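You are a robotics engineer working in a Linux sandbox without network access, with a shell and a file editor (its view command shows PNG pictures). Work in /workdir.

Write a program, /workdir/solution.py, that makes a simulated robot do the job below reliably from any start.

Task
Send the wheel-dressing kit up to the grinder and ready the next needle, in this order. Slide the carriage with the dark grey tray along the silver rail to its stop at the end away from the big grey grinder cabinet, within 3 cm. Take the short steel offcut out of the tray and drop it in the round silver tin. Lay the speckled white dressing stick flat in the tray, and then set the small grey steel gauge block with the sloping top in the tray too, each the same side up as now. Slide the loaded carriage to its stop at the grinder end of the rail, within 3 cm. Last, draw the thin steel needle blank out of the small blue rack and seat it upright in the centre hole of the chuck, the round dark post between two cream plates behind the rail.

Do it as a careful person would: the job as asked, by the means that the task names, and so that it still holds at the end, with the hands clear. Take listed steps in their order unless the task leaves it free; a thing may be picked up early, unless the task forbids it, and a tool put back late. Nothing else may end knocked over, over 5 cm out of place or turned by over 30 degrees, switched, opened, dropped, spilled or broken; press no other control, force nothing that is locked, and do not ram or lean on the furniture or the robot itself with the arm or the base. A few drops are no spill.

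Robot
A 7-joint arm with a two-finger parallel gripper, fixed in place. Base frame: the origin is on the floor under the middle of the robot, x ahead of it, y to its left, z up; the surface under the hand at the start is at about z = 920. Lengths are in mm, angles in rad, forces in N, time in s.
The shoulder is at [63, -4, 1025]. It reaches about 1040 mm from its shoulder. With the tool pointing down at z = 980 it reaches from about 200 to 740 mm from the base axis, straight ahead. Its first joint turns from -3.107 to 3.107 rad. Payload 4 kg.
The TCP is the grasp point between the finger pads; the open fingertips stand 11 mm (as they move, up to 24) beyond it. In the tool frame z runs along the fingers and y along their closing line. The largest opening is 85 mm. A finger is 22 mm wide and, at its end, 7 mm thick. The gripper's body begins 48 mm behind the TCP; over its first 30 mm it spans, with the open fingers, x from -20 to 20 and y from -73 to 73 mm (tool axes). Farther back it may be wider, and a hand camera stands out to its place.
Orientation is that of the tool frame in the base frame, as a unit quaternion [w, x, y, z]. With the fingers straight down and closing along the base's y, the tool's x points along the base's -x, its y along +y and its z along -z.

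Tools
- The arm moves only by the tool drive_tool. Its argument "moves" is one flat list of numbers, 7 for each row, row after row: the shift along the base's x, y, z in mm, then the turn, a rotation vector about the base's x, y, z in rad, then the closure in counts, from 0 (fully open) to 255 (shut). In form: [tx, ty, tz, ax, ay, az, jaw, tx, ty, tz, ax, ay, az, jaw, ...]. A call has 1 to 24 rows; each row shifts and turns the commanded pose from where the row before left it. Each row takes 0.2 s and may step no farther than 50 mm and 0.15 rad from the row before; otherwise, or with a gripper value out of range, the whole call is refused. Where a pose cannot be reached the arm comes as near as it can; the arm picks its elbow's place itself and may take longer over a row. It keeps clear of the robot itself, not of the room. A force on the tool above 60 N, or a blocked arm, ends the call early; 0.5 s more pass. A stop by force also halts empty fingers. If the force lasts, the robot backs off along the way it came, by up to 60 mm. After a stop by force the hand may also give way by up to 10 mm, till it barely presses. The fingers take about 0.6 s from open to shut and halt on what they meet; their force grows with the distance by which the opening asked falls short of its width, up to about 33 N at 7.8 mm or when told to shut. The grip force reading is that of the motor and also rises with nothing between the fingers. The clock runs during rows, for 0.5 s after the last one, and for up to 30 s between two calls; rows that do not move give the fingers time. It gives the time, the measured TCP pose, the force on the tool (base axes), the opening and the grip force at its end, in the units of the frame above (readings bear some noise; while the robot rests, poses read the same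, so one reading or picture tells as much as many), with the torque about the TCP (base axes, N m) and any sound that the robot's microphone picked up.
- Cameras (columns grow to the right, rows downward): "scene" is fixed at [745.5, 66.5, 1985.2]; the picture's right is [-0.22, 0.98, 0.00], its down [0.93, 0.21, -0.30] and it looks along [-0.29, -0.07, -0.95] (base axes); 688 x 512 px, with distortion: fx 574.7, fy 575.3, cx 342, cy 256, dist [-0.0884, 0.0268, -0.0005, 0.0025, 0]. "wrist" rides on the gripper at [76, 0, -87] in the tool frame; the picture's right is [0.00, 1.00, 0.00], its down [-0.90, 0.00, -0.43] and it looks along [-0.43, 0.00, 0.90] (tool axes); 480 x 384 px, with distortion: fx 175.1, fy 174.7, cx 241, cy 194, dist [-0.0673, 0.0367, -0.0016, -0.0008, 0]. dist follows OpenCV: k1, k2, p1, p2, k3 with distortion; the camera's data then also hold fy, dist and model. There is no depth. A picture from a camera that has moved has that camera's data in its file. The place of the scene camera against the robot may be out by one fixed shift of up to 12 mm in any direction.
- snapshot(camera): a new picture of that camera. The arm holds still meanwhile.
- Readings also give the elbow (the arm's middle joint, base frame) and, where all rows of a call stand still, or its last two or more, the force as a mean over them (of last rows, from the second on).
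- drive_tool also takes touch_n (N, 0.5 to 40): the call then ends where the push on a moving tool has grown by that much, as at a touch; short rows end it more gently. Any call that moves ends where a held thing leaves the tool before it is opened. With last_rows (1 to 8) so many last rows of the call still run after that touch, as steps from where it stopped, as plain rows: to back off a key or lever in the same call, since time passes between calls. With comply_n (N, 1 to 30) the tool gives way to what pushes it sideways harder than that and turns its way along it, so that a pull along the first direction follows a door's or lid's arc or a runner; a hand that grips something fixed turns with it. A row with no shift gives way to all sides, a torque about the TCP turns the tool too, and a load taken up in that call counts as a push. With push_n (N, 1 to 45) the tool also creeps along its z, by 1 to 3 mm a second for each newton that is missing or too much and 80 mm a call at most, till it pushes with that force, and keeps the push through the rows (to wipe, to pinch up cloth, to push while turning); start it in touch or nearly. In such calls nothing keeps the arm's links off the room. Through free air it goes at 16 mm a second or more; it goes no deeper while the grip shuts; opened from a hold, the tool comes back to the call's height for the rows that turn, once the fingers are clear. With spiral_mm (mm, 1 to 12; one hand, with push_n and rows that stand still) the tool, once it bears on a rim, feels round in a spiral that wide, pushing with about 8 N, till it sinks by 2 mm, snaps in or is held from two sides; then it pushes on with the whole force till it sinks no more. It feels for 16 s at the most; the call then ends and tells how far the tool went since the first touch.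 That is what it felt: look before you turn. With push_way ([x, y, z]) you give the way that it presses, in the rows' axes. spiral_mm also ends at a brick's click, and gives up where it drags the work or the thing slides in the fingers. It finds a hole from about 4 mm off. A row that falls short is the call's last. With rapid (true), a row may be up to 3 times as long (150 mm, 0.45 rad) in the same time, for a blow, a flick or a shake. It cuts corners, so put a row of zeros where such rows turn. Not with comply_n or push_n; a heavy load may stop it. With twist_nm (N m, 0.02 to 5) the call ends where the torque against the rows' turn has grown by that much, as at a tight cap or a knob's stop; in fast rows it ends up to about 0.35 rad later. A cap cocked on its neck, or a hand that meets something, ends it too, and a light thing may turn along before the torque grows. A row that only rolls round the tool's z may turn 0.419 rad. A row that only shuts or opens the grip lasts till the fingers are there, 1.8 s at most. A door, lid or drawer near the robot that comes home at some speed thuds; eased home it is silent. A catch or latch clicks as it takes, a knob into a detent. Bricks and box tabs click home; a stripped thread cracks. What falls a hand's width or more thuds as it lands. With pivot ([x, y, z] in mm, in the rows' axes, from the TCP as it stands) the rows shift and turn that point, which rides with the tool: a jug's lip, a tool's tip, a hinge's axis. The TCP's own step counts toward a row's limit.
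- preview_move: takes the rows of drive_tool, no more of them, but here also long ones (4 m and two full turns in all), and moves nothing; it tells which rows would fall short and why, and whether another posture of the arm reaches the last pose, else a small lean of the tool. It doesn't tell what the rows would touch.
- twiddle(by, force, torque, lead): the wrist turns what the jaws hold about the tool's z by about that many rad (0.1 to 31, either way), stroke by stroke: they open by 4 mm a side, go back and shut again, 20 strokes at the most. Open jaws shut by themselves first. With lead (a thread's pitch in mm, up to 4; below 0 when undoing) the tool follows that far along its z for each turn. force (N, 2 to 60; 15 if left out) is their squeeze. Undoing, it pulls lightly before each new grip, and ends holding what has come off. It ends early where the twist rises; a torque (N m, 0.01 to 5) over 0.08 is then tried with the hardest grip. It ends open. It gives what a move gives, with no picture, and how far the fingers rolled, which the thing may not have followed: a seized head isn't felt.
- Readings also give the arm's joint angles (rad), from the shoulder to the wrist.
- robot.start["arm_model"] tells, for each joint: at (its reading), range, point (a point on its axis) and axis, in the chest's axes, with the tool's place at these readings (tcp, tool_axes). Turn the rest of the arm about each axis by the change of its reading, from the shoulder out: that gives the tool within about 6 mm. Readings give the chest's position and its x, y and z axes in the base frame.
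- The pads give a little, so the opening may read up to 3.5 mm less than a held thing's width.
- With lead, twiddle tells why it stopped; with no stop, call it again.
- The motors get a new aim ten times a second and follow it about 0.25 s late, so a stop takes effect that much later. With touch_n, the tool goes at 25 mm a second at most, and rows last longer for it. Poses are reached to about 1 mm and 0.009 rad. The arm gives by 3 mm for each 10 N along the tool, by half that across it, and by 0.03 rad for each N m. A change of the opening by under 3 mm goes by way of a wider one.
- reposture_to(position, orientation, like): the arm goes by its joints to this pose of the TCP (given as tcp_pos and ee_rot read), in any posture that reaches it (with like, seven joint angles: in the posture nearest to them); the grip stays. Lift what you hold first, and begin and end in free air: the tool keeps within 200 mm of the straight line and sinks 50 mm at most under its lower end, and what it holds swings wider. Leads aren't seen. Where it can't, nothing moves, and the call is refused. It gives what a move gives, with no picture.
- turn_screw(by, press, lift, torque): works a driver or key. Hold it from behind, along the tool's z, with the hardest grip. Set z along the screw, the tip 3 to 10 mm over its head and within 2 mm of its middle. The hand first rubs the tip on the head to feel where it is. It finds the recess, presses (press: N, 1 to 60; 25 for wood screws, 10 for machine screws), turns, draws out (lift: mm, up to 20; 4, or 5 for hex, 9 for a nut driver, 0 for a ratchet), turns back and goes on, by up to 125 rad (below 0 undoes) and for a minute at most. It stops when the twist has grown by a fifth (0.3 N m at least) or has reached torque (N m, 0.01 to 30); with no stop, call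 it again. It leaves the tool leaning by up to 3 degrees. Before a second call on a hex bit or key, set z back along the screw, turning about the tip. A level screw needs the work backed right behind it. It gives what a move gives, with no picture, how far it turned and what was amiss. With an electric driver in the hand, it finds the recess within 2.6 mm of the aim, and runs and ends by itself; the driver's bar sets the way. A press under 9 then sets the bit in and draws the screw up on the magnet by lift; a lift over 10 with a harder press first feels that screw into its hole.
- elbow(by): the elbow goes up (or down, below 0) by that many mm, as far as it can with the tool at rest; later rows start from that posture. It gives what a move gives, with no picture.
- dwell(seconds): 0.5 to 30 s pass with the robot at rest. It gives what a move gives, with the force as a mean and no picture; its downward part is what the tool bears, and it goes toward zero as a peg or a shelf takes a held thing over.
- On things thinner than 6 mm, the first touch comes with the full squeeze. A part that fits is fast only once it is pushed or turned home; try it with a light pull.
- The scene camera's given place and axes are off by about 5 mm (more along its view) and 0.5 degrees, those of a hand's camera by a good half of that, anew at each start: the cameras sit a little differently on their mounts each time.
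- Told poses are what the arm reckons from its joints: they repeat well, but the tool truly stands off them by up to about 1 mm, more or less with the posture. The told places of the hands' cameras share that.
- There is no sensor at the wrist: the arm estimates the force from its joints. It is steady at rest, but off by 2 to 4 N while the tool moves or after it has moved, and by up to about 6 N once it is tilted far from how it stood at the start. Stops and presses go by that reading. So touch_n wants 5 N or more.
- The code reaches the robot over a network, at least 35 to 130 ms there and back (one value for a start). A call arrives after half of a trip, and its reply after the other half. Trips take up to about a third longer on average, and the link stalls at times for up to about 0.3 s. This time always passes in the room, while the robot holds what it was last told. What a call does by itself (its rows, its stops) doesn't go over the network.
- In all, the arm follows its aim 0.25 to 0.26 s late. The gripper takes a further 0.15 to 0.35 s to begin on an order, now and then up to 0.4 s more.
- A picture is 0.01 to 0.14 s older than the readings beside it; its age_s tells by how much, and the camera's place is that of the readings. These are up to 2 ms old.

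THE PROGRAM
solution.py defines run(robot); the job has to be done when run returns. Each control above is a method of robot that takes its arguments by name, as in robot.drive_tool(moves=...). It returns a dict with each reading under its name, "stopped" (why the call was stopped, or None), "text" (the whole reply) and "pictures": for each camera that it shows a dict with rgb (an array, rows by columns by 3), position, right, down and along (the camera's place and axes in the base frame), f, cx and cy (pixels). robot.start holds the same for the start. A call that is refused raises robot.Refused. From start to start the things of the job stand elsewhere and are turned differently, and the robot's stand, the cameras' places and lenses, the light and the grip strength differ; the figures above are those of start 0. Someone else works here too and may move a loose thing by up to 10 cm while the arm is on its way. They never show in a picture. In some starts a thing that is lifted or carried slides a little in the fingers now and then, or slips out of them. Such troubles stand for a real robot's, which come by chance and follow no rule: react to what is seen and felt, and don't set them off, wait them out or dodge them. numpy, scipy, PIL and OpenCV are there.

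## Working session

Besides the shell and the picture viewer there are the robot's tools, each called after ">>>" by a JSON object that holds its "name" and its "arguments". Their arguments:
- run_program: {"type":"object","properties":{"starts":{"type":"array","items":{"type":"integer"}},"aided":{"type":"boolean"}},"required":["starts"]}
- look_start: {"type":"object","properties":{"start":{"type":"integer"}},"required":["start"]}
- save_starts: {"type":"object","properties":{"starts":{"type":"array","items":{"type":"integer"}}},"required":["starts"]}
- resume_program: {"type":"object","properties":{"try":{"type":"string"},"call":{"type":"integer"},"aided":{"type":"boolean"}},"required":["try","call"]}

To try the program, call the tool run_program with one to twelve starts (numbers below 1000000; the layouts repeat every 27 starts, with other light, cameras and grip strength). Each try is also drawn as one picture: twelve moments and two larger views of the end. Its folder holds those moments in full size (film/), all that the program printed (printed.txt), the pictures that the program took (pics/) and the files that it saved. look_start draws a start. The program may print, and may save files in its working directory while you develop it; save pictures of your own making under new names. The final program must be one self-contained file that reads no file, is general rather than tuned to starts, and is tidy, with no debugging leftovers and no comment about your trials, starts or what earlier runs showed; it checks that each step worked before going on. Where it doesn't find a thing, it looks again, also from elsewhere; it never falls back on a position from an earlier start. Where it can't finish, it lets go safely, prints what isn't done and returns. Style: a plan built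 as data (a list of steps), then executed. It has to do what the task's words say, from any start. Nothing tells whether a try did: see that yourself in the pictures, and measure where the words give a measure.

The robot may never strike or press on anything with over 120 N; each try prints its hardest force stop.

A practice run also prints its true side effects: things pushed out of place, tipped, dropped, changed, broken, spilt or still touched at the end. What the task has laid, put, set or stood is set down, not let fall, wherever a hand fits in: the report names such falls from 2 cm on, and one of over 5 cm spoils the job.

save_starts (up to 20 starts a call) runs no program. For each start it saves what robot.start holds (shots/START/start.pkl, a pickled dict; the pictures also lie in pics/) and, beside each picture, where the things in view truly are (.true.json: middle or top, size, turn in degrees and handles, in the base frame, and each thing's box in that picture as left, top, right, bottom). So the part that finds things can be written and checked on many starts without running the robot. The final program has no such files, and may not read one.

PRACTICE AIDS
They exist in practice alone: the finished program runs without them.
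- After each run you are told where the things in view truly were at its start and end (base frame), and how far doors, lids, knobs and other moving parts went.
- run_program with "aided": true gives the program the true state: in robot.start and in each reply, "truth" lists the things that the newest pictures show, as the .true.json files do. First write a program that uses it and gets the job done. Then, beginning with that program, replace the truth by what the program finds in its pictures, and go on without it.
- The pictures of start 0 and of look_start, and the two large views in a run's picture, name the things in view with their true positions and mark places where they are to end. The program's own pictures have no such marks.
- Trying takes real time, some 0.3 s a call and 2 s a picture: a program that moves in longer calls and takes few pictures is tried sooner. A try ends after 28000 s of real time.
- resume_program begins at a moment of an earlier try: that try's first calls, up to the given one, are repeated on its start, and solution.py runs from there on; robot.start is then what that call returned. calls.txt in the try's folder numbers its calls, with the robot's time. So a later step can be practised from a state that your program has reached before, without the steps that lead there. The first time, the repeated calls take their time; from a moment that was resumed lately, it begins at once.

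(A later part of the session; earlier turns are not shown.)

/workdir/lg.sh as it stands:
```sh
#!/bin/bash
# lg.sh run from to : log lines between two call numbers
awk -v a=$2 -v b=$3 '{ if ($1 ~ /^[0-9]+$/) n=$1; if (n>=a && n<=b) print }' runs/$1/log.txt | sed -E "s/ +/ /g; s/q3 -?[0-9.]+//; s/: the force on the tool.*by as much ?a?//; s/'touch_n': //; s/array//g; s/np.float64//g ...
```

>>> {"name": "run_program", "arguments": {"starts": [7,9,10,11,12,13,14,15,16,17], "aided": true}}

```text
start 7: the program ran to its end; ended at 293 s after 134 calls; force stops 0; side effects: none; picture: runs/015_start7/film.png
truly, at the start (base frame, mm): shuttle carriage middle [533.0, -100.0, 978.0], slid to 250.0 (shut 0.0, open 600.0); steel offcut middle [530.0, -120.0, 986.0], turned 0.0 degrees; scrap tin middle [395.0, 33.0, 945.0], turned -84.0 degrees; white dressing stick middle [379.0, 335.0, 932.0], turned 39.0 degrees; shuttle tray top [531.0, -100.0, 984.0], turned -90.0 degrees; angle gauge block middle [283.0, 193.0, 932.0], turned 167.0 degrees; needle blank middle [316.0, 124.0, 986.0], turned -90.0 degrees; index chuck bore top [635.0, 167.0, 1000.0], turned -90.0 degrees; start button middle [113.0, -378.0, 1220.0], slid to -0.0 (shut 0.0, open 4.0); speed switch middle [115.0, -373.0, 1100.0], turned to 0.0 degrees (shut 0.0, open 90.0); sponge middle [622.0, -274.0, 936.0]; needle pallet middle [661.0, -22.0, 1196.0], turned -90.0 degrees; needle pallet middle [660.0, -21.0, 1176.0], turned -91.0 degrees; needle pallet middle [661.0, -23.0, 1155.0], turned -90.0 degrees; needle pallet middle [660.0, -22.0, 1135.0], turned -90.0 degrees; needle pallet middle [661.0, -21.0, 1114.0], turned -91.0 degrees
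truly, at the end (base frame, mm): shuttle carriage middle [533.0, -350.0, 978.0], slid to -0.0 (shut 0.0, open 600.0); steel offcut middle [398.0, 37.0, 927.0], turned -40.0 degrees; scrap tin middle [395.0, 33.0, 945.0], turned -83.0 degrees; white dressing stick middle [510.0, -326.0, 996.0], turned 90.0 degrees; shuttle tray top [531.0, -350.0, 984.0], turned -90.0 degrees; angle gauge block middle [542.0, -429.0, 996.0], turned 90.0 degrees; needle blank middle [633.0, 167.0, 1059.0], turned -100.0 degrees; index chuck bore top [635.0, 167.0, 1000.0], turned -90.0 degrees; blue needle rack middle [350.0, 125.0, 942.0], turned 1.0 degrees; index chuck middle [635.0, 167.0, 1006.0], turned to 0.0 degrees (shut 0.0, open 240.0); needle pallet middle [660.0, -21.0, 1176.0], turned -91.0 degrees; needle pallet middle [660.0, -22.0, 1135.0], turned -90.0 degrees; needle pallet middle [661.0, -23.0, 1155.0], turned -90.0 degrees; needle pallet middle [661.0, -22.0, 1196.0], turned -90.0 degrees; needle pallet middle [661.0, -21.0, 1114.0], turned -91.0 degrees; needle pallet middle [660.0, -23.0, 1094.0], turned -90.0 degrees
truly, parts that move: shuttle carriage slides from 0 (shut) to 600 (open) mm: 250 at the start, -0 to 600 on the way, -0 at the end; start button slides from 0 (shut) to 4 (open) mm: -0 at the start, -0 to -0 on the way, -0 at the end; speed switch turns from 0 (shut) to 90 (open) degrees: 0 at the start, 0 to 0 on the way, 0 at the end; index chuck turns from 0 (shut) to 240 (open) degrees: 0 at the start, 0 to 0 on the way, 0 at the end; white index wheel turns from 0 (shut) to 240 (open) degrees: 0 at the start, 0 to 0 on the way, 0 at the end; mode switch turns from 0 (shut) to 90 (open) degrees: 0 at the start, 0 to 0 on the way, 0 at the end

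start 9: the program ran to its end; ended at 287 s after 129 calls; force stops 0; side effects: none; picture: runs/015_start9/film.png
truly, at the start (base frame, mm): shuttle carriage middle [533.0, -100.0, 978.0], slid to 250.0 (shut 0.0, open 600.0); steel offcut middle [530.0, -120.0, 986.0], turned 0.0 degrees; scrap tin middle [265.0, -173.0, 945.0], turned 16.0 degrees; white dressing stick middle [312.0, 68.0, 932.0], turned -6.0 degrees; shuttle tray top [531.0, -100.0, 984.0], turned -90.0 degrees; angle gauge block middle [388.0, 436.0, 932.0], turned 81.0 degrees; needle blank middle [316.0, 139.0, 986.0], turned -90.0 degrees; index chuck bore top [635.0, 167.0, 1000.0], turned -90.0 degrees; start button middle [113.0, -378.0, 1220.0], slid to -0.0 (shut 0.0, open 4.0); speed switch middle [115.0, -373.0, 1100.0], turned to 0.0 degrees (shut 0.0, open 90.0); stop button middle [38.0, -350.0, 1220.0], slid to -0.0 (shut 0.0, open 4.0); mode switch middle [115.0, -373.0, 1000.0], turned to 0.0 degrees (shut 0.0, open 90.0); needle pallet middle [660.0, -21.0, 1176.0], turned -91.0 degrees; needle pallet middle [661.0, -22.0, 1196.0], turned -90.0 degrees; needle pallet middle [661.0, -23.0, 1155.0], turned -90.0 degrees; needle pallet middle [660.0, -22.0, 1135.0], turned -90.0 degrees
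truly, at the end (base frame, mm): shuttle carriage middle [533.0, -350.0, 978.0], slid to -0.0 (shut 0.0, open 600.0); steel offcut middle [265.0, -168.0, 927.0], turned 3.0 degrees; scrap tin middle [265.0, -173.0, 945.0], turned 16.0 degrees; white dressing stick middle [512.0, -326.0, 996.0], turned 90.0 degrees; shuttle tray top [531.0, -350.0, 984.0], turned -90.0 degrees; angle gauge block middle [543.0, -427.0, 996.0], turned 90.0 degrees; needle blank middle [634.0, 167.0, 1059.0], turned -103.0 degrees; index chuck bore top [635.0, 167.0, 1000.0], turned -90.0 degrees; blue needle rack middle [351.0, 142.0, 942.0], turned -1.0 degrees; index chuck middle [635.0, 167.0, 1006.0], turned to 0.0 degrees (shut 0.0, open 240.0); needle pallet middle [660.0, -21.0, 1176.0], turned -91.0 degrees; needle pallet middle [660.0, -22.0, 1135.0], turned -90.0 degrees; needle pallet middle [661.0, -23.0, 1155.0], turned -90.0 degrees; needle pallet middle [661.0, -22.0, 1196.0], turned -90.0 degrees; needle pallet middle [661.0, -21.0, 1114.0], turned -91.0 degrees; needle pallet middle [660.0, -23.0, 1094.0], turned -90.0 degrees
truly, parts that move: shuttle carriage slides from 0 (shut) to 600 (open) mm: 250 at the start, -0 to 600 on the way, -0 at the end; start button slides from 0 (shut) to 4 (open) mm: -0 at the start, -0 to -0 on the way, -0 at the end; speed switch turns from 0 (shut) to 90 (open) degrees: 0 at the start, 0 to 0 on the way, 0 at the end; stop button slides from 0 (shut) to 4 (open) mm: -0 at the start, -0 to -0 on the way, -0 at the end; mode switch turns from 0 (shut) to 90 (open) degrees: 0 at the start, 0 to 0 on the way, 0 at the end; index chuck turns from 0 (shut) to 240 (open) degrees: 0 at the start, 0 to 0 on the way, 0 at the end; white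 index wheel turns from 0 (shut) to 240 (open) degrees: 0 at the start, 0 to 0 on the way, 0 at the end; coolant switch turns from 0 (shut) to 90 (open) degrees: 0 at the start, 0 to 0 on the way, 0 at the end

start 10: the program ran to its end; ended at 284 s after 130 calls; force stops 0; side effects: none; picture: runs/015_start10/film.png
truly, at the start (base frame, mm): shuttle carriage middle [533.0, -100.0, 978.0], slid to 250.0 (shut 0.0, open 600.0); steel offcut middle [530.0, -120.0, 986.0], turned 0.0 degrees; scrap tin middle [265.0, 30.0, 945.0], turned -64.0 degrees; white dressing stick middle [362.0, 284.0, 932.0], turned 90.0 degrees; shuttle tray top [531.0, -100.0, 984.0], turned -90.0 degrees; angle gauge block middle [431.0, 249.0, 932.0], turned -142.0 degrees; needle blank middle [316.0, 157.0, 986.0], turned -90.0 degrees; index chuck bore top [635.0, 167.0, 1000.0], turned -90.0 degrees; blue needle rack middle [350.0, 159.0, 942.0], turned 0.0 degrees; white index wheel middle [604.0, 368.0, 975.0], turned to 0.0 degrees (shut 0.0, open 240.0); index chuck middle [635.0, 167.0, 1006.0], turned to 0.0 degrees (shut 0.0, open 240.0); needle pallet middle [660.0, -21.0, 1176.0], turned -91.0 degrees; needle pallet middle [661.0, -22.0, 1196.0], turned -90.0 degrees; needle pallet middle [661.0, -23.0, 1155.0], turned -90.0 degrees; needle pallet middle [660.0, -22.0, 1135.0], turned -90.0 degrees; needle pallet middle [661.0, -21.0, 1114.0], turned -91.0 degrees
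truly, at the end (base frame, mm): shuttle carriage middle [533.0, -350.0, 978.0], slid to -0.0 (shut 0.0, open 600.0); steel offcut middle [266.0, 34.0, 927.0], turned -7.0 degrees; scrap tin middle [265.0, 30.0, 945.0], turned -64.0 degrees; white dressing stick middle [509.0, -326.0, 996.0], turned 90.0 degrees; shuttle tray top [531.0, -350.0, 984.0], turned -90.0 degrees; angle gauge block middle [519.0, -435.0, 996.0], turned -90.0 degrees; needle blank middle [636.0, 165.0, 1059.0], turned -106.0 degrees; index chuck bore top [635.0, 167.0, 1000.0], turned -90.0 degrees; blue needle rack middle [350.0, 159.0, 942.0], turned 0.0 degrees; index chuck middle [635.0, 167.0, 1006.0], turned to 0.0 degrees (shut 0.0, open 240.0); needle pallet middle [660.0, -21.0, 1176.0], turned -91.0 degrees; needle pallet middle [660.0, -22.0, 1135.0], turned -90.0 degrees; needle pallet middle [661.0, -23.0, 1155.0], turned -90.0 degrees; needle pallet middle [661.0, -22.0, 1196.0], turned -90.0 degrees; needle pallet middle [661.0, -21.0, 1114.0], turned -91.0 degrees; needle pallet middle [660.0, -23.0, 1094.0], turned -90.0 degrees
truly, parts that move: shuttle carriage slides from 0 (shut) to 600 (open) mm: 250 at the start, -0 to 600 on the way, -0 at the end; white index wheel turns from 0 (shut) to 240 (open) degrees: 0 at the start, 0 to 0 on the way, 0 at the end; index chuck turns from 0 (shut) to 240 (open) degrees: 0 at the start, 0 to 0 on the way, 0 at the end; speed switch turns from 0 (shut) to 90 (open) degrees: 0 at the start, 0 to 0 on the way, 0 at the end; mode switch turns from 0 (shut) to 90 (open) degrees: 0 at the start, 0 to 0 on the way, 0 at the end; coolant switch turns from 0 (shut) to 90 (open) degrees: 0 at the start, 0 to 0 on the way, 0 at the end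; lamp switch turns from 0 (shut) to 90 (open) degrees: 90 at the start, 90 to 90 on the way, 90 at the end

start 11: the program ran to its end; ended at 273 s after 129 calls; force stops 0; side effects: none; picture: runs/015_start11/film.png
truly, at the start (base frame, mm): shuttle carriage middle [583.0, -150.0, 978.0], slid to 250.0 (shut 0.0, open 600.0); steel offcut middle [580.0, -170.0, 986.0], turned 0.0 degrees; scrap tin middle [413.0, -258.0, 945.0], turned 126.0 degrees; white dressing stick middle [374.0, 169.0, 932.0], turned -133.0 degrees; shuttle tray top [581.0, -150.0, 984.0], turned -90.0 degrees; angle gauge block middle [303.0, 317.0, 932.0], turned -73.0 degrees; needle blank middle [334.0, 48.0, 986.0], turned -90.0 degrees; index chuck bore top [685.0, 117.0, 1000.0], turned -90.0 degrees; blue needle rack middle [368.0, 50.0, 942.0], turned 0.0 degrees; needle pallet middle [711.0, -72.0, 1196.0], turned -90.0 degrees; needle pallet middle [710.0, -71.0, 1176.0], turned -91.0 degrees; index chuck middle [685.0, 117.0, 1006.0], turned to 0.0 degrees (shut 0.0, open 240.0); needle pallet middle [711.0, -73.0, 1155.0], turned -90.0 degrees; needle pallet middle [710.0, -72.0, 1135.0], turned -90.0 degrees; needle pallet middle [711.0, -71.0, 1114.0], turned -91.0 degrees; needle pallet middle [710.0, -73.0, 1094.0], turned -90.0 degrees
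truly, at the end (base frame, mm): shuttle carriage middle [583.0, -400.0, 978.0], slid to -0.0 (shut 0.0, open 600.0); steel offcut middle [414.0, -251.0, 927.0], turned -6.0 degrees; scrap tin middle [413.0, -258.0, 945.0], turned 126.0 degrees; white dressing stick middle [559.0, -377.0, 996.0], turned -90.0 degrees; shuttle tray top [581.0, -400.0, 984.0], turned -90.0 degrees; angle gauge block middle [587.0, -478.0, 996.0], turned -90.0 degrees; needle blank middle [686.0, 115.0, 1059.0], turned -90.0 degrees; index chuck bore top [685.0, 117.0, 1000.0], turned -90.0 degrees; blue needle rack middle [369.0, 50.0, 942.0], turned 0.0 degrees; index chuck middle [685.0, 117.0, 1006.0], turned to 0.0 degrees (shut 0.0, open 240.0); needle pallet middle [710.0, -71.0, 1176.0], turned -91.0 degrees; needle pallet middle [710.0, -72.0, 1135.0], turned -90.0 degrees; needle pallet middle [711.0, -73.0, 1155.0], turned -90.0 degrees; needle pallet middle [711.0, -72.0, 1196.0], turned -90.0 degrees; needle pallet middle [711.0, -71.0, 1114.0], turned -91.0 degrees; needle pallet middle [710.0, -73.0, 1094.0], turned -90.0 degrees
truly, parts that move: shuttle carriage slides from 0 (shut) to 600 (open) mm: 250 at the start, -0 to 600 on the way, -0 at the end; index chuck turns from 0 (shut) to 240 (open) degrees: 0 at the start, 0 to 0 on the way, 0 at the end; white index wheel turns from 0 (shut) to 240 (open) degrees: 0 at the start, 0 to 0 on the way, 0 at the end; speed switch turns from 0 (shut) to 90 (open) degrees: 0 at the start, 0 to 0 on the way, 0 at the end; mode switch turns from 0 (shut) to 90 (open) degrees: 0 at the start, 0 to 0 on the way, 0 at the end; coolant switch turns from 0 (shut) to 90 (open) degrees: 0 at the start, 0 to 0 on the way, 0 at the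 end

start 12: the program ran to its end; ended at 276 s after 123 calls; force stops 0; side effects: none; picture: runs/015_start12/film.png
truly, at the start (base frame, mm): shuttle carriage middle [583.0, -150.0, 978.0], slid to 250.0 (shut 0.0, open 600.0); steel offcut middle [580.0, -170.0, 986.0], turned 0.0 degrees; scrap tin middle [350.0, -66.0, 945.0], turned 155.0 degrees; white dressing stick middle [397.0, 456.0, 932.0], turned -11.0 degrees; shuttle tray top [581.0, -150.0, 984.0], turned -90.0 degrees; angle gauge block middle [355.0, 196.0, 932.0], turned 86.0 degrees; needle blank middle [366.0, 93.0, 986.0], turned -90.0 degrees; index chuck bore top [685.0, 117.0, 1000.0], turned -90.0 degrees; blue needle rack middle [400.0, 95.0, 942.0], turned 0.0 degrees; index chuck middle [685.0, 117.0, 1006.0], turned to 0.0 degrees (shut 0.0, open 240.0); white index wheel middle [654.0, 318.0, 975.0], turned to 0.0 degrees (shut 0.0, open 240.0); needle pallet middle [710.0, -71.0, 1176.0], turned -91.0 degrees; needle pallet middle [711.0, -72.0, 1196.0], turned -90.0 degrees; needle pallet middle [711.0, -73.0, 1155.0], turned -90.0 degrees; needle pallet middle [710.0, -72.0, 1135.0], turned -90.0 degrees; needle pallet middle [711.0, -71.0, 1114.0], turned -91.0 degrees
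truly, at the end (base frame, mm): shuttle carriage middle [583.0, -400.0, 978.0], slid to -0.0 (shut 0.0, open 600.0); steel offcut middle [350.0, -58.0, 927.0], turned 2.0 degrees; scrap tin middle [350.0, -66.0, 945.0], turned 155.0 degrees; white dressing stick middle [560.0, -375.0, 996.0], turned -90.0 degrees; shuttle tray top [581.0, -400.0, 984.0], turned -90.0 degrees; angle gauge block middle [589.0, -477.0, 996.0], turned 90.0 degrees; needle blank middle [686.0, 117.0, 1059.0], turned -97.0 degrees; index chuck bore top [685.0, 117.0, 1000.0], turned -90.0 degrees; blue needle rack middle [400.0, 95.0, 942.0], turned 0.0 degrees; index chuck middle [685.0, 117.0, 1006.0], turned to 0.0 degrees (shut 0.0, open 240.0); needle pallet middle [710.0, -71.0, 1176.0], turned -91.0 degrees; needle pallet middle [710.0, -72.0, 1135.0], turned -90.0 degrees; needle pallet middle [711.0, -73.0, 1155.0], turned -90.0 degrees; needle pallet middle [711.0, -72.0, 1196.0], turned -90.0 degrees; needle pallet middle [711.0, -71.0, 1114.0], turned -91.0 degrees; needle pallet middle [710.0, -73.0, 1094.0], turned -90.0 degrees
truly, parts that move: shuttle carriage slides from 0 (shut) to 600 (open) mm: 250 at the start, -0 to 600 on the way, -0 at the end; index chuck turns from 0 (shut) to 240 (open) degrees: 0 at the start, 0 to 0 on the way, 0 at the end; white index wheel turns from 0 (shut) to 240 (open) degrees: 0 at the start, 0 to 0 on the way, 0 at the end; coolant switch turns from 0 (shut) to 90 (open) degrees: 0 at the start, 0 to 0 on the way, 0 at the end; lamp switch turns from 0 (shut) to 90 (open) degrees: 90 at the start, 90 to 90 on the way, 90 at the end; mode switch turns from 0 (shut) to 90 (open) degrees: 0 at the start, 0 to 0 on the way, 0 at the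 end; speed switch turns from 0 (shut) to 90 (open) degrees: 0 at the start, 0 to 0 on the way, 0 at the end

start 13: the program ran to its end; ended at 277 s after 127 calls; force stops 0; side effects: none; picture: runs/015_start13/film.png
truly, at the start (base frame, mm): shuttle carriage middle [533.0, -150.0, 978.0], slid to 250.0 (shut 0.0, open 600.0); steel offcut middle [530.0, -170.0, 986.0], turned 0.0 degrees; scrap tin middle [364.0, -62.0, 945.0], turned -13.0 degrees; white dressing stick middle [302.0, 447.0, 932.0], turned 162.0 degrees; shuttle tray top [531.0, -150.0, 984.0], turned -90.0 degrees; angle gauge block middle [260.0, 328.0, 932.0], turned 168.0 degrees; needle blank middle [316.0, 75.0, 986.0], turned -90.0 degrees; index chuck bore top [635.0, 117.0, 1000.0], turned -90.0 degrees; needle pallet middle [660.0, -71.0, 1176.0], turned -91.0 degrees; needle pallet middle [661.0, -72.0, 1196.0], turned -90.0 degrees; needle pallet middle [661.0, -73.0, 1155.0], turned -90.0 degrees; needle pallet middle [660.0, -72.0, 1135.0], turned -90.0 degrees; needle pallet middle [661.0, -71.0, 1114.0], turned -91.0 degrees; start button middle [113.0, -428.0, 1220.0], slid to -0.0 (shut 0.0, open 4.0); needle pallet middle [660.0, -73.0, 1094.0], turned -90.0 degrees; speed switch middle [115.0, -423.0, 1100.0], turned to 0.0 degrees (shut 0.0, open 90.0)
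truly, at the end (base frame, mm): shuttle carriage middle [533.0, -400.0, 978.0], slid to -0.0 (shut 0.0, open 600.0); steel offcut middle [364.0, -57.0, 927.0], turned 2.0 degrees; scrap tin middle [364.0, -62.0, 945.0], turned -13.0 degrees; white dressing stick middle [512.0, -377.0, 996.0], turned 90.0 degrees; shuttle tray top [531.0, -400.0, 984.0], turned -90.0 degrees; angle gauge block middle [542.0, -478.0, 996.0], turned 90.0 degrees; needle blank middle [633.0, 116.0, 1059.0], turned -95.0 degrees; index chuck bore top [635.0, 117.0, 1000.0], turned -90.0 degrees; blue needle rack middle [350.0, 77.0, 942.0], turned 0.0 degrees; index chuck middle [635.0, 117.0, 1006.0], turned to 0.0 degrees (shut 0.0, open 240.0); needle pallet middle [660.0, -71.0, 1176.0], turned -91.0 degrees; needle pallet middle [660.0, -72.0, 1135.0], turned -90.0 degrees; needle pallet middle [661.0, -73.0, 1155.0], turned -90.0 degrees; needle pallet middle [661.0, -72.0, 1196.0], turned -90.0 degrees; needle pallet middle [661.0, -71.0, 1114.0], turned -91.0 degrees; needle pallet middle [660.0, -73.0, 1094.0], turned -90.0 degrees
truly, parts that move: shuttle carriage slides from 0 (shut) to 600 (open) mm: 250 at the start, -0 to 600 on the way, -0 at the end; start button slides from 0 (shut) to 4 (open) mm: -0 at the start, -0 to -0 on the way, -0 at the end; speed switch turns from 0 (shut) to 90 (open) degrees: 0 at the start, 0 to 0 on the way, 0 at the end; index chuck turns from 0 (shut) to 240 (open) degrees: 0 at the start, 0 to 0 on the way, 0 at the end; white index wheel turns from 0 (shut) to 240 (open) degrees: 0 at the start, 0 to 0 on the way, 0 at the end; mode switch turns from 0 (shut) to 90 (open) degrees: 0 at the start, 0 to 0 on the way, 0 at the end

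start 14: the program ran to its end; ended at 486 s after 234 calls; force stops 0; side effects: none; picture: runs/015_start14/film.png
truly, at the start (base frame, mm): shuttle carriage middle [583.0, -100.0, 978.0], slid to 250.0 (shut 0.0, open 600.0); steel offcut middle [580.0, -120.0, 986.0], turned 0.0 degrees; scrap tin middle [414.0, -152.0, 945.0], turned 44.0 degrees; white dressing stick middle [454.0, 126.0, 932.0], turned -93.0 degrees; shuttle tray top [581.0, -100.0, 984.0], turned -90.0 degrees; angle gauge block middle [462.0, 439.0, 932.0], turned 47.0 degrees; needle blank middle [366.0, -3.0, 986.0], turned -90.0 degrees; index chuck bore top [685.0, 167.0, 1000.0], turned -90.0 degrees; blue needle rack middle [400.0, -1.0, 942.0], turned 0.0 degrees; index chuck middle [685.0, 167.0, 1006.0], turned to 0.0 degrees (shut 0.0, open 240.0)
truly, at the end (base frame, mm): shuttle carriage middle [583.0, -350.0, 978.0], slid to -0.0 (shut 0.0, open 600.0); steel offcut middle [416.0, -149.0, 927.0], turned 5.0 degrees; scrap tin middle [414.0, -152.0, 945.0], turned 44.0 degrees; white dressing stick middle [561.0, -327.0, 996.0], turned -90.0 degrees; shuttle tray top [581.0, -350.0, 984.0], turned -90.0 degrees; angle gauge block middle [591.0, -428.0, 996.0], turned 90.0 degrees; needle blank middle [683.0, 168.0, 1059.0], turned -74.0 degrees; index chuck bore top [685.0, 167.0, 1000.0], turned -90.0 degrees; blue needle rack middle [400.0, -1.0, 942.0], turned 0.0 degrees; index chuck middle [685.0, 167.0, 1006.0], turned to 0.0 degrees (shut 0.0, open 240.0); needle pallet middle [710.0, -21.0, 1176.0], turned -91.0 degrees; needle pallet middle [710.0, -22.0, 1135.0], turned -90.0 degrees; needle pallet middle [711.0, -23.0, 1155.0],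 turned -90.0 degrees; needle pallet middle [711.0, -22.0, 1196.0], turned -90.0 degrees; needle pallet middle [711.0, -21.0, 1114.0], turned -91.0 degrees; needle pallet middle [710.0, -23.0, 1094.0], turned -90.0 degrees
truly, parts that move: shuttle carriage slides from 0 (shut) to 600 (open) mm: 250 at the start, -0 to 600 on the way, -0 at the end; index chuck turns from 0 (shut) to 240 (open) degrees: 0 at the start, 0 to 0 on the way, 0 at the end; white index wheel turns from 0 (shut) to 240 (open) degrees: 0 at the start, 0 to 0 on the way, 0 at the end; speed switch turns from 0 (shut) to 90 (open) degrees: 0 at the start, 0 to 0 on the way, 0 at the end; mode switch turns from 0 (shut) to 90 (open) degrees: 0 at the start, 0 to 0 on the way, 0 at the end; start button slides from 0 (shut) to 4 (open) mm: -0 at the start, -0 to -0 on the way, -0 at the end; coolant switch turns from 0 (shut) to 90 (open) degrees: 0 at the start, 0 to 0 on the way, 0 at the end; stop button slides from 0 (shut) to 4 (open) mm: -0 at the start, -0 to -0 on the way, -0 at the end
lay the dressing stick in the tray: the dressing stick is nowhere to be seen
lay the dressing stick in the tray: the dressing stick is nowhere to be seen

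start 15: the program ran to its end; ended at 320 s after 149 calls; force stops 0; side effects: none; picture: runs/015_start15/film.png
truly, at the start (base frame, mm): shuttle carriage middle [583.0, -50.0, 978.0], slid to 250.0 (shut 0.0, open 600.0); steel offcut middle [580.0, -70.0, 986.0], turned 0.0 degrees; scrap tin middle [451.0, -202.0, 945.0], turned 79.0 degrees; white dressing stick middle [421.0, 480.0, 932.0], turned -158.0 degrees; shuttle tray top [581.0, -50.0, 984.0], turned -90.0 degrees; angle gauge block middle [411.0, 313.0, 932.0], turned -130.0 degrees; needle blank middle [366.0, 103.0, 986.0], turned -90.0 degrees; index chuck bore top [685.0, 217.0, 1000.0], turned -90.0 degrees; blue needle rack middle [400.0, 105.0, 942.0], turned 0.0 degrees; index chuck middle [685.0, 217.0, 1006.0], turned to 0.0 degrees (shut 0.0, open 240.0); needle pallet middle [710.0, 29.0, 1176.0], turned -90.0 degrees; needle pallet middle [711.0, 28.0, 1196.0], turned -90.0 degrees; white index wheel middle [654.0, 418.0, 975.0], turned to 0.0 degrees (shut 0.0, open 240.0); needle pallet middle [711.0, 27.0, 1155.0], turned -89.0 degrees; needle pallet middle [710.0, 28.0, 1135.0], turned -90.0 degrees; needle pallet middle [711.0, 29.0, 1114.0], turned -91.0 degrees
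truly, at the end (base frame, mm): shuttle carriage middle [583.0, -300.0, 978.0], slid to -0.0 (shut 0.0, open 600.0); steel offcut middle [451.0, -196.0, 927.0], turned 2.0 degrees; scrap tin middle [451.0, -202.0, 945.0], turned 79.0 degrees; white dressing stick middle [561.0, -276.0, 996.0], turned -90.0 degrees; shuttle tray top [581.0, -300.0, 984.0], turned -90.0 degrees; angle gauge block middle [590.0, -377.0, 996.0], turned -91.0 degrees; needle blank middle [685.0, 217.0, 1059.0], turned -89.0 degrees; index chuck bore top [685.0, 217.0, 1000.0], turned -90.0 degrees; blue needle rack middle [401.0, 105.0, 942.0], turned 0.0 degrees; index chuck middle [685.0, 217.0, 1006.0], turned to 0.0 degrees (shut 0.0, open 240.0); needle pallet middle [710.0, 29.0, 1176.0], turned -90.0 degrees; needle pallet middle [710.0, 28.0, 1135.0], turned -90.0 degrees; needle pallet middle [711.0, 27.0, 1155.0], turned -89.0 degrees; needle pallet middle [711.0, 28.0, 1196.0], turned -90.0 degrees; needle pallet middle [711.0, 29.0, 1114.0], turned -91.0 degrees; white index wheel middle [654.0, 418.0, 975.0], turned to 0.0 degrees (shut 0.0, open 240.0)
truly, parts that move: shuttle carriage slides from 0 (shut) to 600 (open) mm: 250 at the start, -0 to 600 on the way, -0 at the end; index chuck turns from 0 (shut) to 240 (open) degrees: 0 at the start, 0 to 0 on the way, 0 at the end; white index wheel turns from 0 (shut) to 240 (open) degrees: 0 at the start, 0 to 0 on the way, 0 at the end; speed switch turns from 0 (shut) to 90 (open) degrees: 0 at the start, 0 to 0 on the way, 0 at the end; mode switch turns from 0 (shut) to 90 (open) degrees: 0 at the start, 0 to 0 on the way, 0 at the end; coolant switch turns from 0 (shut) to 90 (open) degrees: 0 at the start, 0 to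 0 on the way, 0 at the end
lay the dressing stick in the tray: the dressing stick slipped out of the fingers

start 16: the program ran to its end; ended at 323 s after 149 calls; force stops 0; side effects: none; picture: runs/015_start16/film.png
truly, at the start (base frame, mm): shuttle carriage middle [583.0, -100.0, 978.0], slid to 250.0 (shut 0.0, open 600.0); steel offcut middle [580.0, -120.0, 986.0], turned 0.0 degrees; scrap tin middle [342.0, -146.0, 945.0], turned 21.0 degrees; white dressing stick middle [374.0, 254.0, 932.0], turned -13.0 degrees; shuttle tray top [581.0, -100.0, 984.0], turned -90.0 degrees; angle gauge block middle [312.0, 425.0, 932.0], turned 171.0 degrees; needle blank middle [366.0, 61.0, 986.0], turned -90.0 degrees; index chuck bore top [685.0, 167.0, 1000.0], turned -90.0 degrees; blue needle rack middle [400.0, 63.0, 942.0], turned 0.0 degrees; needle pallet middle [710.0, -21.0, 1176.0], turned -91.0 degrees; needle pallet middle [711.0, -22.0, 1196.0], turned -90.0 degrees; needle pallet middle [710.0, -22.0, 1135.0], turned -90.0 degrees; needle pallet middle [711.0, -21.0, 1114.0], turned -91.0 degrees; needle pallet middle [710.0, -23.0, 1094.0], turned -90.0 degrees; needle pallet middle [711.0, -22.0, 1073.0], turned -90.0 degrees; needle pallet middle [710.0, -21.0, 1053.0], turned -91.0 degrees
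truly, at the end (base frame, mm): shuttle carriage middle [583.0, -350.0, 978.0], slid to -0.0 (shut 0.0, open 600.0); steel offcut middle [343.0, -138.0, 927.0], turned 2.0 degrees; scrap tin middle [342.0, -146.0, 945.0], turned 21.0 degrees; white dressing stick middle [560.0, -327.0, 996.0], turned -90.0 degrees; shuttle tray top [581.0, -350.0, 984.0], turned -90.0 degrees; angle gauge block middle [594.0, -429.0, 996.0], turned 90.0 degrees; needle blank middle [685.0, 167.0, 1059.0], turned -87.0 degrees; index chuck bore top [685.0, 167.0, 1000.0], turned -90.0 degrees; blue needle rack middle [400.0, 63.0, 942.0], turned 0.0 degrees; index chuck middle [685.0, 167.0, 1006.0], turned to 0.0 degrees (shut 0.0, open 240.0); needle pallet middle [710.0, -21.0, 1176.0], turned -91.0 degrees; needle pallet middle [710.0, -22.0, 1135.0], turned -90.0 degrees; needle pallet middle [711.0, -23.0, 1155.0], turned -90.0 degrees; needle pallet middle [711.0, -22.0, 1196.0], turned -90.0 degrees; needle pallet middle [711.0, -21.0, 1114.0], turned -91.0 degrees; needle pallet middle [710.0, -23.0, 1094.0], turned -90.0 degrees
truly, parts that move: shuttle carriage slides from 0 (shut) to 600 (open) mm: 250 at the start, -0 to 600 on the way, -0 at the end; white index wheel turns from 0 (shut) to 240 (open) degrees: 0 at the start, 0 to 0 on the way, 0 at the end; index chuck turns from 0 (shut) to 240 (open) degrees: 0 at the start, 0 to 0 on the way, 0 at the end; start button slides from 0 (shut) to 4 (open) mm: -0 at the start, -0 to -0 on the way, -0 at the end; speed switch turns from 0 (shut) to 90 (open) degrees: 0 at the start, 0 to 0 on the way, 0 at the end; mode switch turns from 0 (shut) to 90 (open) degrees: 0 at the start, 0 to 0 on the way, 0 at the end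; coolant switch turns from 0 (shut) to 90 (open) degrees: 0 at the start, 0 to 0 on the way, 0 at the end; stop button slides from 0 (shut) to 4 (open) mm: -0 at the start, -0 to -0 on the way, -0 at the end
look over the bench: the rail and the chuck cannot be made out

start 17: the program ran to its end; ended at 277 s after 127 calls; force stops 0; side effects: none; picture: runs/015_start17/film.png
truly, at the start (base frame, mm): shuttle carriage middle [583.0, -100.0, 978.0], slid to 250.0 (shut 0.0, open 600.0); steel offcut middle [580.0, -120.0, 986.0], turned 0.0 degrees; scrap tin middle [478.0, -133.0, 945.0], turned 24.0 degrees; white dressing stick middle [446.0, 448.0, 932.0], turned -77.0 degrees; shuttle tray top [581.0, -100.0, 984.0], turned -90.0 degrees; angle gauge block middle [459.0, 591.0, 932.0], turned 3.0 degrees; needle blank middle [406.0, 98.0, 986.0], turned -90.0 degrees; index chuck bore top [685.0, 167.0, 1000.0], turned -90.0 degrees; blue needle rack middle [440.0, 100.0, 942.0], turned 0.0 degrees; index chuck middle [685.0, 167.0, 1006.0], turned to 0.0 degrees (shut 0.0, open 240.0); needle pallet middle [710.0, -21.0, 1176.0], turned -91.0 degrees; needle pallet middle [711.0, -22.0, 1196.0], turned -90.0 degrees; needle pallet middle [711.0, -23.0, 1155.0], turned -90.0 degrees; needle pallet middle [710.0, -22.0, 1135.0], turned -90.0 degrees; needle pallet middle [711.0, -21.0, 1114.0], turned -91.0 degrees; needle pallet middle [710.0, -23.0, 1094.0], turned -90.0 degrees
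truly, at the end (base frame, mm): shuttle carriage middle [583.0, -350.0, 978.0], slid to -0.0 (shut 0.0, open 600.0); steel offcut middle [477.0, -126.0, 927.0], turned -4.0 degrees; scrap tin middle [478.0, -133.0, 945.0], turned 24.0 degrees; white dressing stick middle [560.0, -327.0, 996.0], turned -90.0 degrees; shuttle tray top [581.0, -350.0, 984.0], turned -90.0 degrees; angle gauge block middle [571.0, -433.0, 996.0], turned -90.0 degrees; needle blank middle [685.0, 167.0, 1059.0], turned -91.0 degrees; index chuck bore top [685.0, 167.0, 1000.0], turned -90.0 degrees; blue needle rack middle [440.0, 100.0, 942.0], turned 0.0 degrees; index chuck middle [685.0, 167.0, 1006.0], turned to 0.0 degrees (shut 0.0, open 240.0); needle pallet middle [710.0, -21.0, 1176.0], turned -91.0 degrees; needle pallet middle [710.0, -22.0, 1135.0], turned -90.0 degrees; needle pallet middle [711.0, -23.0, 1155.0], turned -90.0 degrees; needle pallet middle [711.0, -22.0, 1196.0], turned -90.0 degrees; needle pallet middle [711.0, -21.0, 1114.0], turned -91.0 degrees; needle pallet middle [710.0, -23.0, 1094.0], turned -90.0 degrees
truly, parts that move: shuttle carriage slides from 0 (shut) to 600 (open) mm: 250 at the start, -0 to 600 on the way, -0 at the end; index chuck turns from 0 (shut) to 240 (open) degrees: 0 at the start, 0 to 0 on the way, 0 at the end; white index wheel turns from 0 (shut) to 240 (open) degrees: 0 at the start, 0 to 0 on the way, 0 at the end; speed switch turns from 0 (shut) to 90 (open) degrees: 0 at the start, 0 to 0 on the way, 0 at the end; mode switch turns from 0 (shut) to 90 (open) degrees: 0 at the start, 0 to 0 on the way, 0 at the end; start button slides from 0 (shut) to 4 (open) mm: -0 at the start, -0 to -0 on the way, -0 at the end
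```

```bash
cd /workdir && grep -n "##" runs/015_start14/log.txt | head -20; ./lg.sh 015_start14 45 90 | head -120
```

```text
26:## Done: look over the bench
41:## Done: slide the carriage to its stop away from the grinder
78:## Done: drop the offcut in the tin
178:## lay the dressing stick in the tray: the dressing stick is nowhere to be seen
231:## lay the dressing stick in the tray: the dressing stick is nowhere to be seen
280:## Done: lay the dressing stick in the tray
303:## Done: set the gauge block in the tray
322:## Done: slide the carriage to its stop at the grinder
363:## Done: seat the needle in the chuck
365:## Done: take the hand away
45 drive 17 [ 0. 0. -82.5] 255 {6} t 105.6 p [414.7, -152.1, 957.0] F [-1.1, -2.0, -0.3] w 4.7  
46 drive 3 [0. 0. 0.] 218 t 107.2 p [414.7, -152.1, 957.8] F [-0.4, 0.3, 0.8] w 12.1  
47 drive 4 [ 0. 0. 65.] 218 t 108.5 p [414.2, -152.3, 1022.8] F [-1.7, -1.9, -0.4] w 12.1  
48 drive 8 [-61. -60.9 62.2] 218 t 110.7 p [353.2, -212.9, 1085.1] F [-0.6, -1.5, -1.4] w 12.1  
49 snap wrist
 saw offcut [ 415.5 -150.4 924.5] 94 0.68 err [-0.5 -1.4]
## Done: drop the offcut in the tin
50 drive 10 [ 99.6 257. 19.9] 218 t 113.6 p [452.7, 44.2, 1104.0] F [-1.1, -1.8, -0.9] w 12.1  
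51 snap wrist
 saw rack [400.6 -0.4 920. ] 0 0.85 err [0.6 0.6]
52 drive 3 [-36.4 24.8 1. ] 218 t 116.9 p [416.3, 68.5, 1105.5] F [0.6, -1.4, -1.2] w 12.1  
53 snap wrist
 saw rack [400.6 0.5 920. ] 1 0.85 err [0.6 1.5]
 saw dressing stick [453.3 126.2 920. ] 87 0.85 err [-0.7 0.2]
 grasp [452.74 114.22 946.09] z [ 0. 0. -1.] y [ 1. -0.05 0. ] 43 [-12. 0. 26.09] gap 13.2
54 drive 3 [0. 0. 0.] 127 t 120.4 p [416.5, 68.3, 1105.6] F [-0.6, -1.4, -1.6] w 42.8  
55 drive 5 [ 36.2 45.9 -114.5] 127 t 122.0 p [452.7, 114.7, 990.8] F [-1.0, -2.4, 0.0] w 42.8  
56 snap wrist
 saw dressing stick NOTHING
57 drive 5 [ -4.9 -74.6 114.2] 127 t 123.9 p [447.6, 39.3, 1105.4] F [2.0, -2.8, -0.2] w 42.8  
58 snap wrist
 saw rack [400.6 -0.3 920. ] 0 0.85 err [0.6 0.7]
 saw tin [ 419.5 -150.2 920. ] 0 0.76 err [5.5 1.8]
59 drive 3 [-36.2 25.7 -0.4] 127 t 127.2 p [411.6, 65.8, 1104.7] F [-0.6, -1.6, -0.1] w 42.8  
60 snap wrist
 saw rack [399.8 0.1 920. ] 0 0.86 err [-0.2 1.1]
 saw tin [ 415.5 -150.2 920. ] 0 0.98 err [1.5 1.8]
61 drive 4 [ 62.6 -59.7 0.3] 127 t 131.0 p [474.6, 5.7, 1104.5] F [-1.2, -3.0, -0.6] w 42.8  
62 snap wrist
 saw rack [400.6 -0.3 920. ] 0 0.84 err [0.6 0.7]
63 drive 3 [-26.8 34.4 0.5] 127 t 134.3 p [447.5, 40.6, 1105.0] F [-0.4, -1.4, -1.8] w 42.8  
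64 snap wrist
 saw rack [400.2 -0.7 920. ] 1 0.86 err [0.2 0.3]
 saw tin [ 418.4 -151. 920. ] 0 0.84 err [4.4 1. ]
65 snap scene
 saw tin [ 417.7 -148.8 920. ] 0 0.84 err [3.7 3.2]
 saw dressing stick [478.4 200.7 920. ] 86 0.85 err [3.4 4.7]
 saw gauge block [464.9 445.9 920. ] 136 0.86 err [2.9 6.9]
 saw card pack [406.8 651.5 920. ] 89 0.74 err [4.8 6.5]
66 drive 4 [37.2 74.1 0. ] 127 t 141.3 p [485.1, 114.9, 1105.2] F [-1.2, -0.3, 0.3] w 42.8  
67 snap wrist
 saw rack [400.2 1.3 920. ] 0 1.06 err [0.2 2.3]
68 drive 3 [-37.2 25.8 -0.2] 127 t 144.7 p [447.5, 140.7, 1105.1] F [-1.3, -1.8, 0.5] w 42.8  
69 snap wrist
 saw dressing stick [473.9 196.5 920. ] 86 0.85 err [-1.1 0.5]
 grasp [469.93 196.79 951.24] z [ 0.24 -0.02 -0.97] y [ 0.97 -0.06 0.24] 35 [ 0. 0. 31.71] gap 11.9
70 drive 3 [0. 0. 0.] 150 t 149.3 p [447.7, 140.5, 1105.0] F [-1.2, -1.6, -0.8] w 34.7  
71 drive 5 [ 22.2 56.3 -108.8] 150 t 150.9 p [470.0, 196.9, 996.5] F [-1.3, -2.0, -1.9] w 34.7  
72 snap wrist
 saw dressing stick NOTHING
73 drive 5 [ -2.1 -86.4 108.5] 150 t 152.9 p [468.8, 110.4, 1105.9] F [-0.8, -1.1, -1.4] w 34.7  
74 snap wrist
 saw rack [399.9 0.4 920. ] 0 0.89 err [-0.1 1.4]
75 drive 3 [-25.6 26.1 -0.9] 150 t 156.6 p [442.3, 136.4, 1103.9] F [-0.8, -2.0, -0.7] w 34.7  
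76 snap wrist
 saw rack [400.3 5.9 920. ] 175 0.6 err [0.3 6.9]
 saw dressing stick [473.9 196.6 920. ] 86 0.85 err [-1.1 0.6]
 grasp [469.93 196.89 951.24] z [ 0.24 -0.02 -0.97] y [ 0.97 -0.06 0.24] 35 [ 0. 0. 31.71] gap 11.9
77 drive 5 [ 27.6 60.5 -107.7] 150 t 161.2 p [470.2, 196.9, 996.3] F [-1.1, -0.3, -0.4] w 34.7  
78 snap wrist
 saw dressing stick NOTHING
79 drive 10 [ 0. 0. -45.1] 150 {8.0} t 164.0 p [470.6, 197.0, 951.2] F [0.1, -0.7, -0.9] w 34.7  
80 drive 4 [0. 0. 0.] 255 t 165.8 p [470.2, 196.9, 952.8] F [-1.5, -3.2, 2.9] w 27.3  
81 drive 2 [ 0. 0. 20.] 255 t 166.7 p [469.8, 196.6, 970.9] F [-0.8, -2.4, -3.1] w 24.8  
82 drive 14 [93.3 77.6 72.8] 255 t 170.3 p [563.3, 274.4, 1044.2] F [-0.2, -1.7, -3.3] w 24.8  
83 snap wrist (' stick', [564.0, 274.0, 1021.0], -90.0, 0)
84 drive 4 [ 0. 0. -18.5] 255 {8.0} t 171.8 p [564.1, 274.4, 1025.9] F [-1.7, -3.0, -1.3] w 24.8  
85 drive 11 [ 0. 0. -16.2] 255 {7} t 174.0 p [563.8, 274.2, 1019.4] F [0.6, -2.0, -2.8] w 24.8  stopped in row 8
86 drive 6 [ 0. 0. -6.] 255 {7} t 175.5 p [563.8, 274.3, 1019.4] F [-1.4, -2.6, -2.0] w 24.8  stopped in row 5
87 drive 3 [0. 0. 0.] 160 t 177.1 p [563.9, 274.4, 1019.5] F [-2.0, -2.8, -0.6] w 31.6  
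88 drive 3 [ 0. 0. 45.] 160 t 178.2 p [564.0, 274.3, 1064.0] F [-0.9, -0.8, -1.7] w 31.6  
89 drive 4 [ -1.3 -86.3 41. ] 160 t 179.6 p [562.3, 187.7, 1105.1] F [-1.0, -0.8, -0.8] w 31.6  
90 snap wrist
```

```bash
cd /workdir && ./lg.sh 015_start16 0 30; cat dv.py
```

```text
1 drive 1 [8.6 0. 0.7] 0 t 1.3 p [380.2, -54.9, 1189.6] F [-1.2, -0.4, -1.1] w 85.1  
2 repos 1 [0 0 0] 0 t 15.6 p [380.2, -54.5, 1189.8] F [0.2, 1.6, 0.3] w 85.1  
3 snap wrist
4 snap scene
5 drive 8 [ -0.2 314.5 0.2] 0 t 20.0 p [380.7, 259.2, 1190.5] F [0.2, 0.4, -0.5] w 85.1  
6 repos 1 [0 0 0] 0 t 22.1 p [380.1, 259.9, 1189.9] F [0.6, 0.6, 1.4] w 85.1  
7 snap wrist
8 snap scene
9 drive 10 [ -0.1 -369.9 0.1] 0 t 25.8 p [379.6, -110.6, 1190.0] F [0.7, 1.4, 0.5] w 85.1  
10 repos 1 [0 0 0] 0 t 27.7 p [379.8, -110.2, 1189.9] F [0.7, 1.7, 0.2] w 85.1  
11 snap wrist
12 snap scene
## look over the bench: the rail and the chuck cannot be made out
13 drive 1 [0.2 0.2 0.1] 0 t 29.8 p [379.8, -110.2, 1189.9] F [0.8, 1.9, 0.1] w 85.1  
14 repos 1 [0 0 0] 0 t 31.0 p [379.8, -110.2, 1190.0] F [0.8, 1.8, 0.6] w 85.1  
15 snap wrist
16 snap scene
17 drive 10 [ 0.2 370.2 0. ] 0 t 34.8 p [379.5, 260.1, 1190.0] F [0.7, -0.6, 1.4] w 85.1  
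18 repos 1 [0 0 0] 0 t 36.2 p [379.9, 259.9, 1189.9] F [1.6, 1.0, 0.1] w 85.1  
19 snap wrist
20 snap scene
21 drive 13 [ 79.5 -453.8 -24.9] 0 t 40.6 p [458.9, -194.3, 1164.8] F [1.4, 2.3, 0.7] w 85.1  
22 snap wrist
23 drive 11 [ 0.5 360.4 0.2] 0 t 43.9 p [459.3, 166.7, 1164.7] F [0.3, 0.2, 0.2] w 85.1  
24 snap wrist
25 drive 9 [ 19.1 311.1 0.3] 0 t 46.9 p [477.9, 477.8, 1164.5] F [1.0, -0.3, 0.2] w 85.1  
26 snap wrist
27 drive 10 [ 164.9 -301.6 -4.5] 0 t 49.9 p [643.2, 175.9, 1160.0] F [1.0, 1.5, 0.6] w 85.1  
28 snap wrist
 find_bore [ 682.88 167.84 1039. ] tip None
 find_tray -265.5 tip None
 find_tray None tip None
 find_tray -276.5 tip None
 saw tin [ 341.3 -143.6 920. ] 180 0.8 err [-0.7 2.4]
 saw rack [398.4 64.1 920. ] 180 0.84 err [-1.6 1.1]
 saw tin [ 338.7 -142.5 920. ] 180 0.73 err [-3.3 3.5]
 saw dressing stick [373.2 254.6 920. ] 166 0.83 err [-0.8 0.6]
 saw gauge block [310.6 425.7 920. ] 79 0.73 err [-1.4 0.7]
 saw rack [399.9 59.6 920. ] 180 0.82 err [-0.1 -3.4]
 saw tin [ 340.5 -152.6 920. ] 180 0.83 err [-1.5 -6.6]
 saw dressing stick [373.9 253.8 920. ] 167 0.83 err [-0.1 -0.2]
 saw gauge block [311.3 427.9 920. ] 77 0.82 err [-0.7 2.9]
 saw card pack [403. 651.5 920. ] 90 0.73 err [1. 6.5]
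## Done: look over the bench
29 drive 19 [ -99.2 -435.1 -55. ] 0 t 67.7 p [543.8, -258.8, 1105.3] F [-0.2, 1.6, 0.2] w 85.1  
30 snap wrist
 find_tray -272.5 tip None
import pickle,cv2,numpy as np
from lib import *
np.set_printoptions(precision=2,suppress=True,linewidth=200)
def load(f):
    d=pickle.load(open(f,'rb')); pic=dict(d['pic']); pic['rgb']=cv2.imdecode(pic['rgb'],1)
    v=View(pic,d['mount'] if d['cam']=='wrist' else None)
    if d['cam']=='wrist':
        for box in hand_boxes(d['width'])[0]:
            v.hide(d['pos']+lattice(*[spread(*s,15) for s in box])@d['rot'].T)
    d['view']=v
    if d['rail'] is not None: d['rail']=Frame(*d['rail'])
    return d
NAMES = {RACK:'blue needle rack',TIN:'scrap tin',STICK:'white dressing stick',BLOCK:'angle gauge block',CARDS:'banded card pack'}
def job_of(d):
    j=Job.__new__(Job); j.rail=d['rail']; j.tray=d['tray']; j.things={}
    for sh,n in NAMES.items():
        t=d['T'].get(n)
        if t: j.things[sh]=Thing(sh,at_level(t['centre'],BENCH if t['centre'][2]<980 else TRAY_FLOOR),np.radians(t['yaw']+(90 if sh is BLOCK else 0)))
    return j
def crop(v,t,txt,r=50,k=1.5):
    im=cv2.cvtColor((255*(v.rgb/255)**0.7).astype(np.uint8),cv2.COLOR_RGB2BGR)
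    for e in (-1,1): cv2.circle(im,tuple(int(a) for a in v.project(t.to_base([e*t.shape.length/2,0,t.shape.face]))),4,(0,0,255),1)
    im=cv2.resize(cv2.getRectSubPix(im,(2*r,2*r),tuple(float(a) for a in v.project(t.origin))),None,fx=k,fy=k)
    cv2.putText(im,txt,(2,11),0,0.4,(0,255,255),1); return im
def sheet(ims,cols,out='v/m.png'):
    if not ims: ims=[np.zeros((20,20,3),np.uint8)]
    while len(ims)%cols: ims.append(np.zeros_like(ims[0]))
    cv2.imwrite(out,np.vstack([np.hstack(ims[i:i+cols]) for i in range(0,len(ims),cols)]))
class _R: pass
def arm_of(d,start=0):
    r=_R(); r.start=pickle.load(open('shots/%d/start.pkl'%start,'rb')); a=Arm(r)
    a.reading=dict(r.start,tcp_pos=d['pos'],ee_rot=np.roll(Rotation.from_matrix(d['rot']).as_quat(),1),width=d['width']); return a
```

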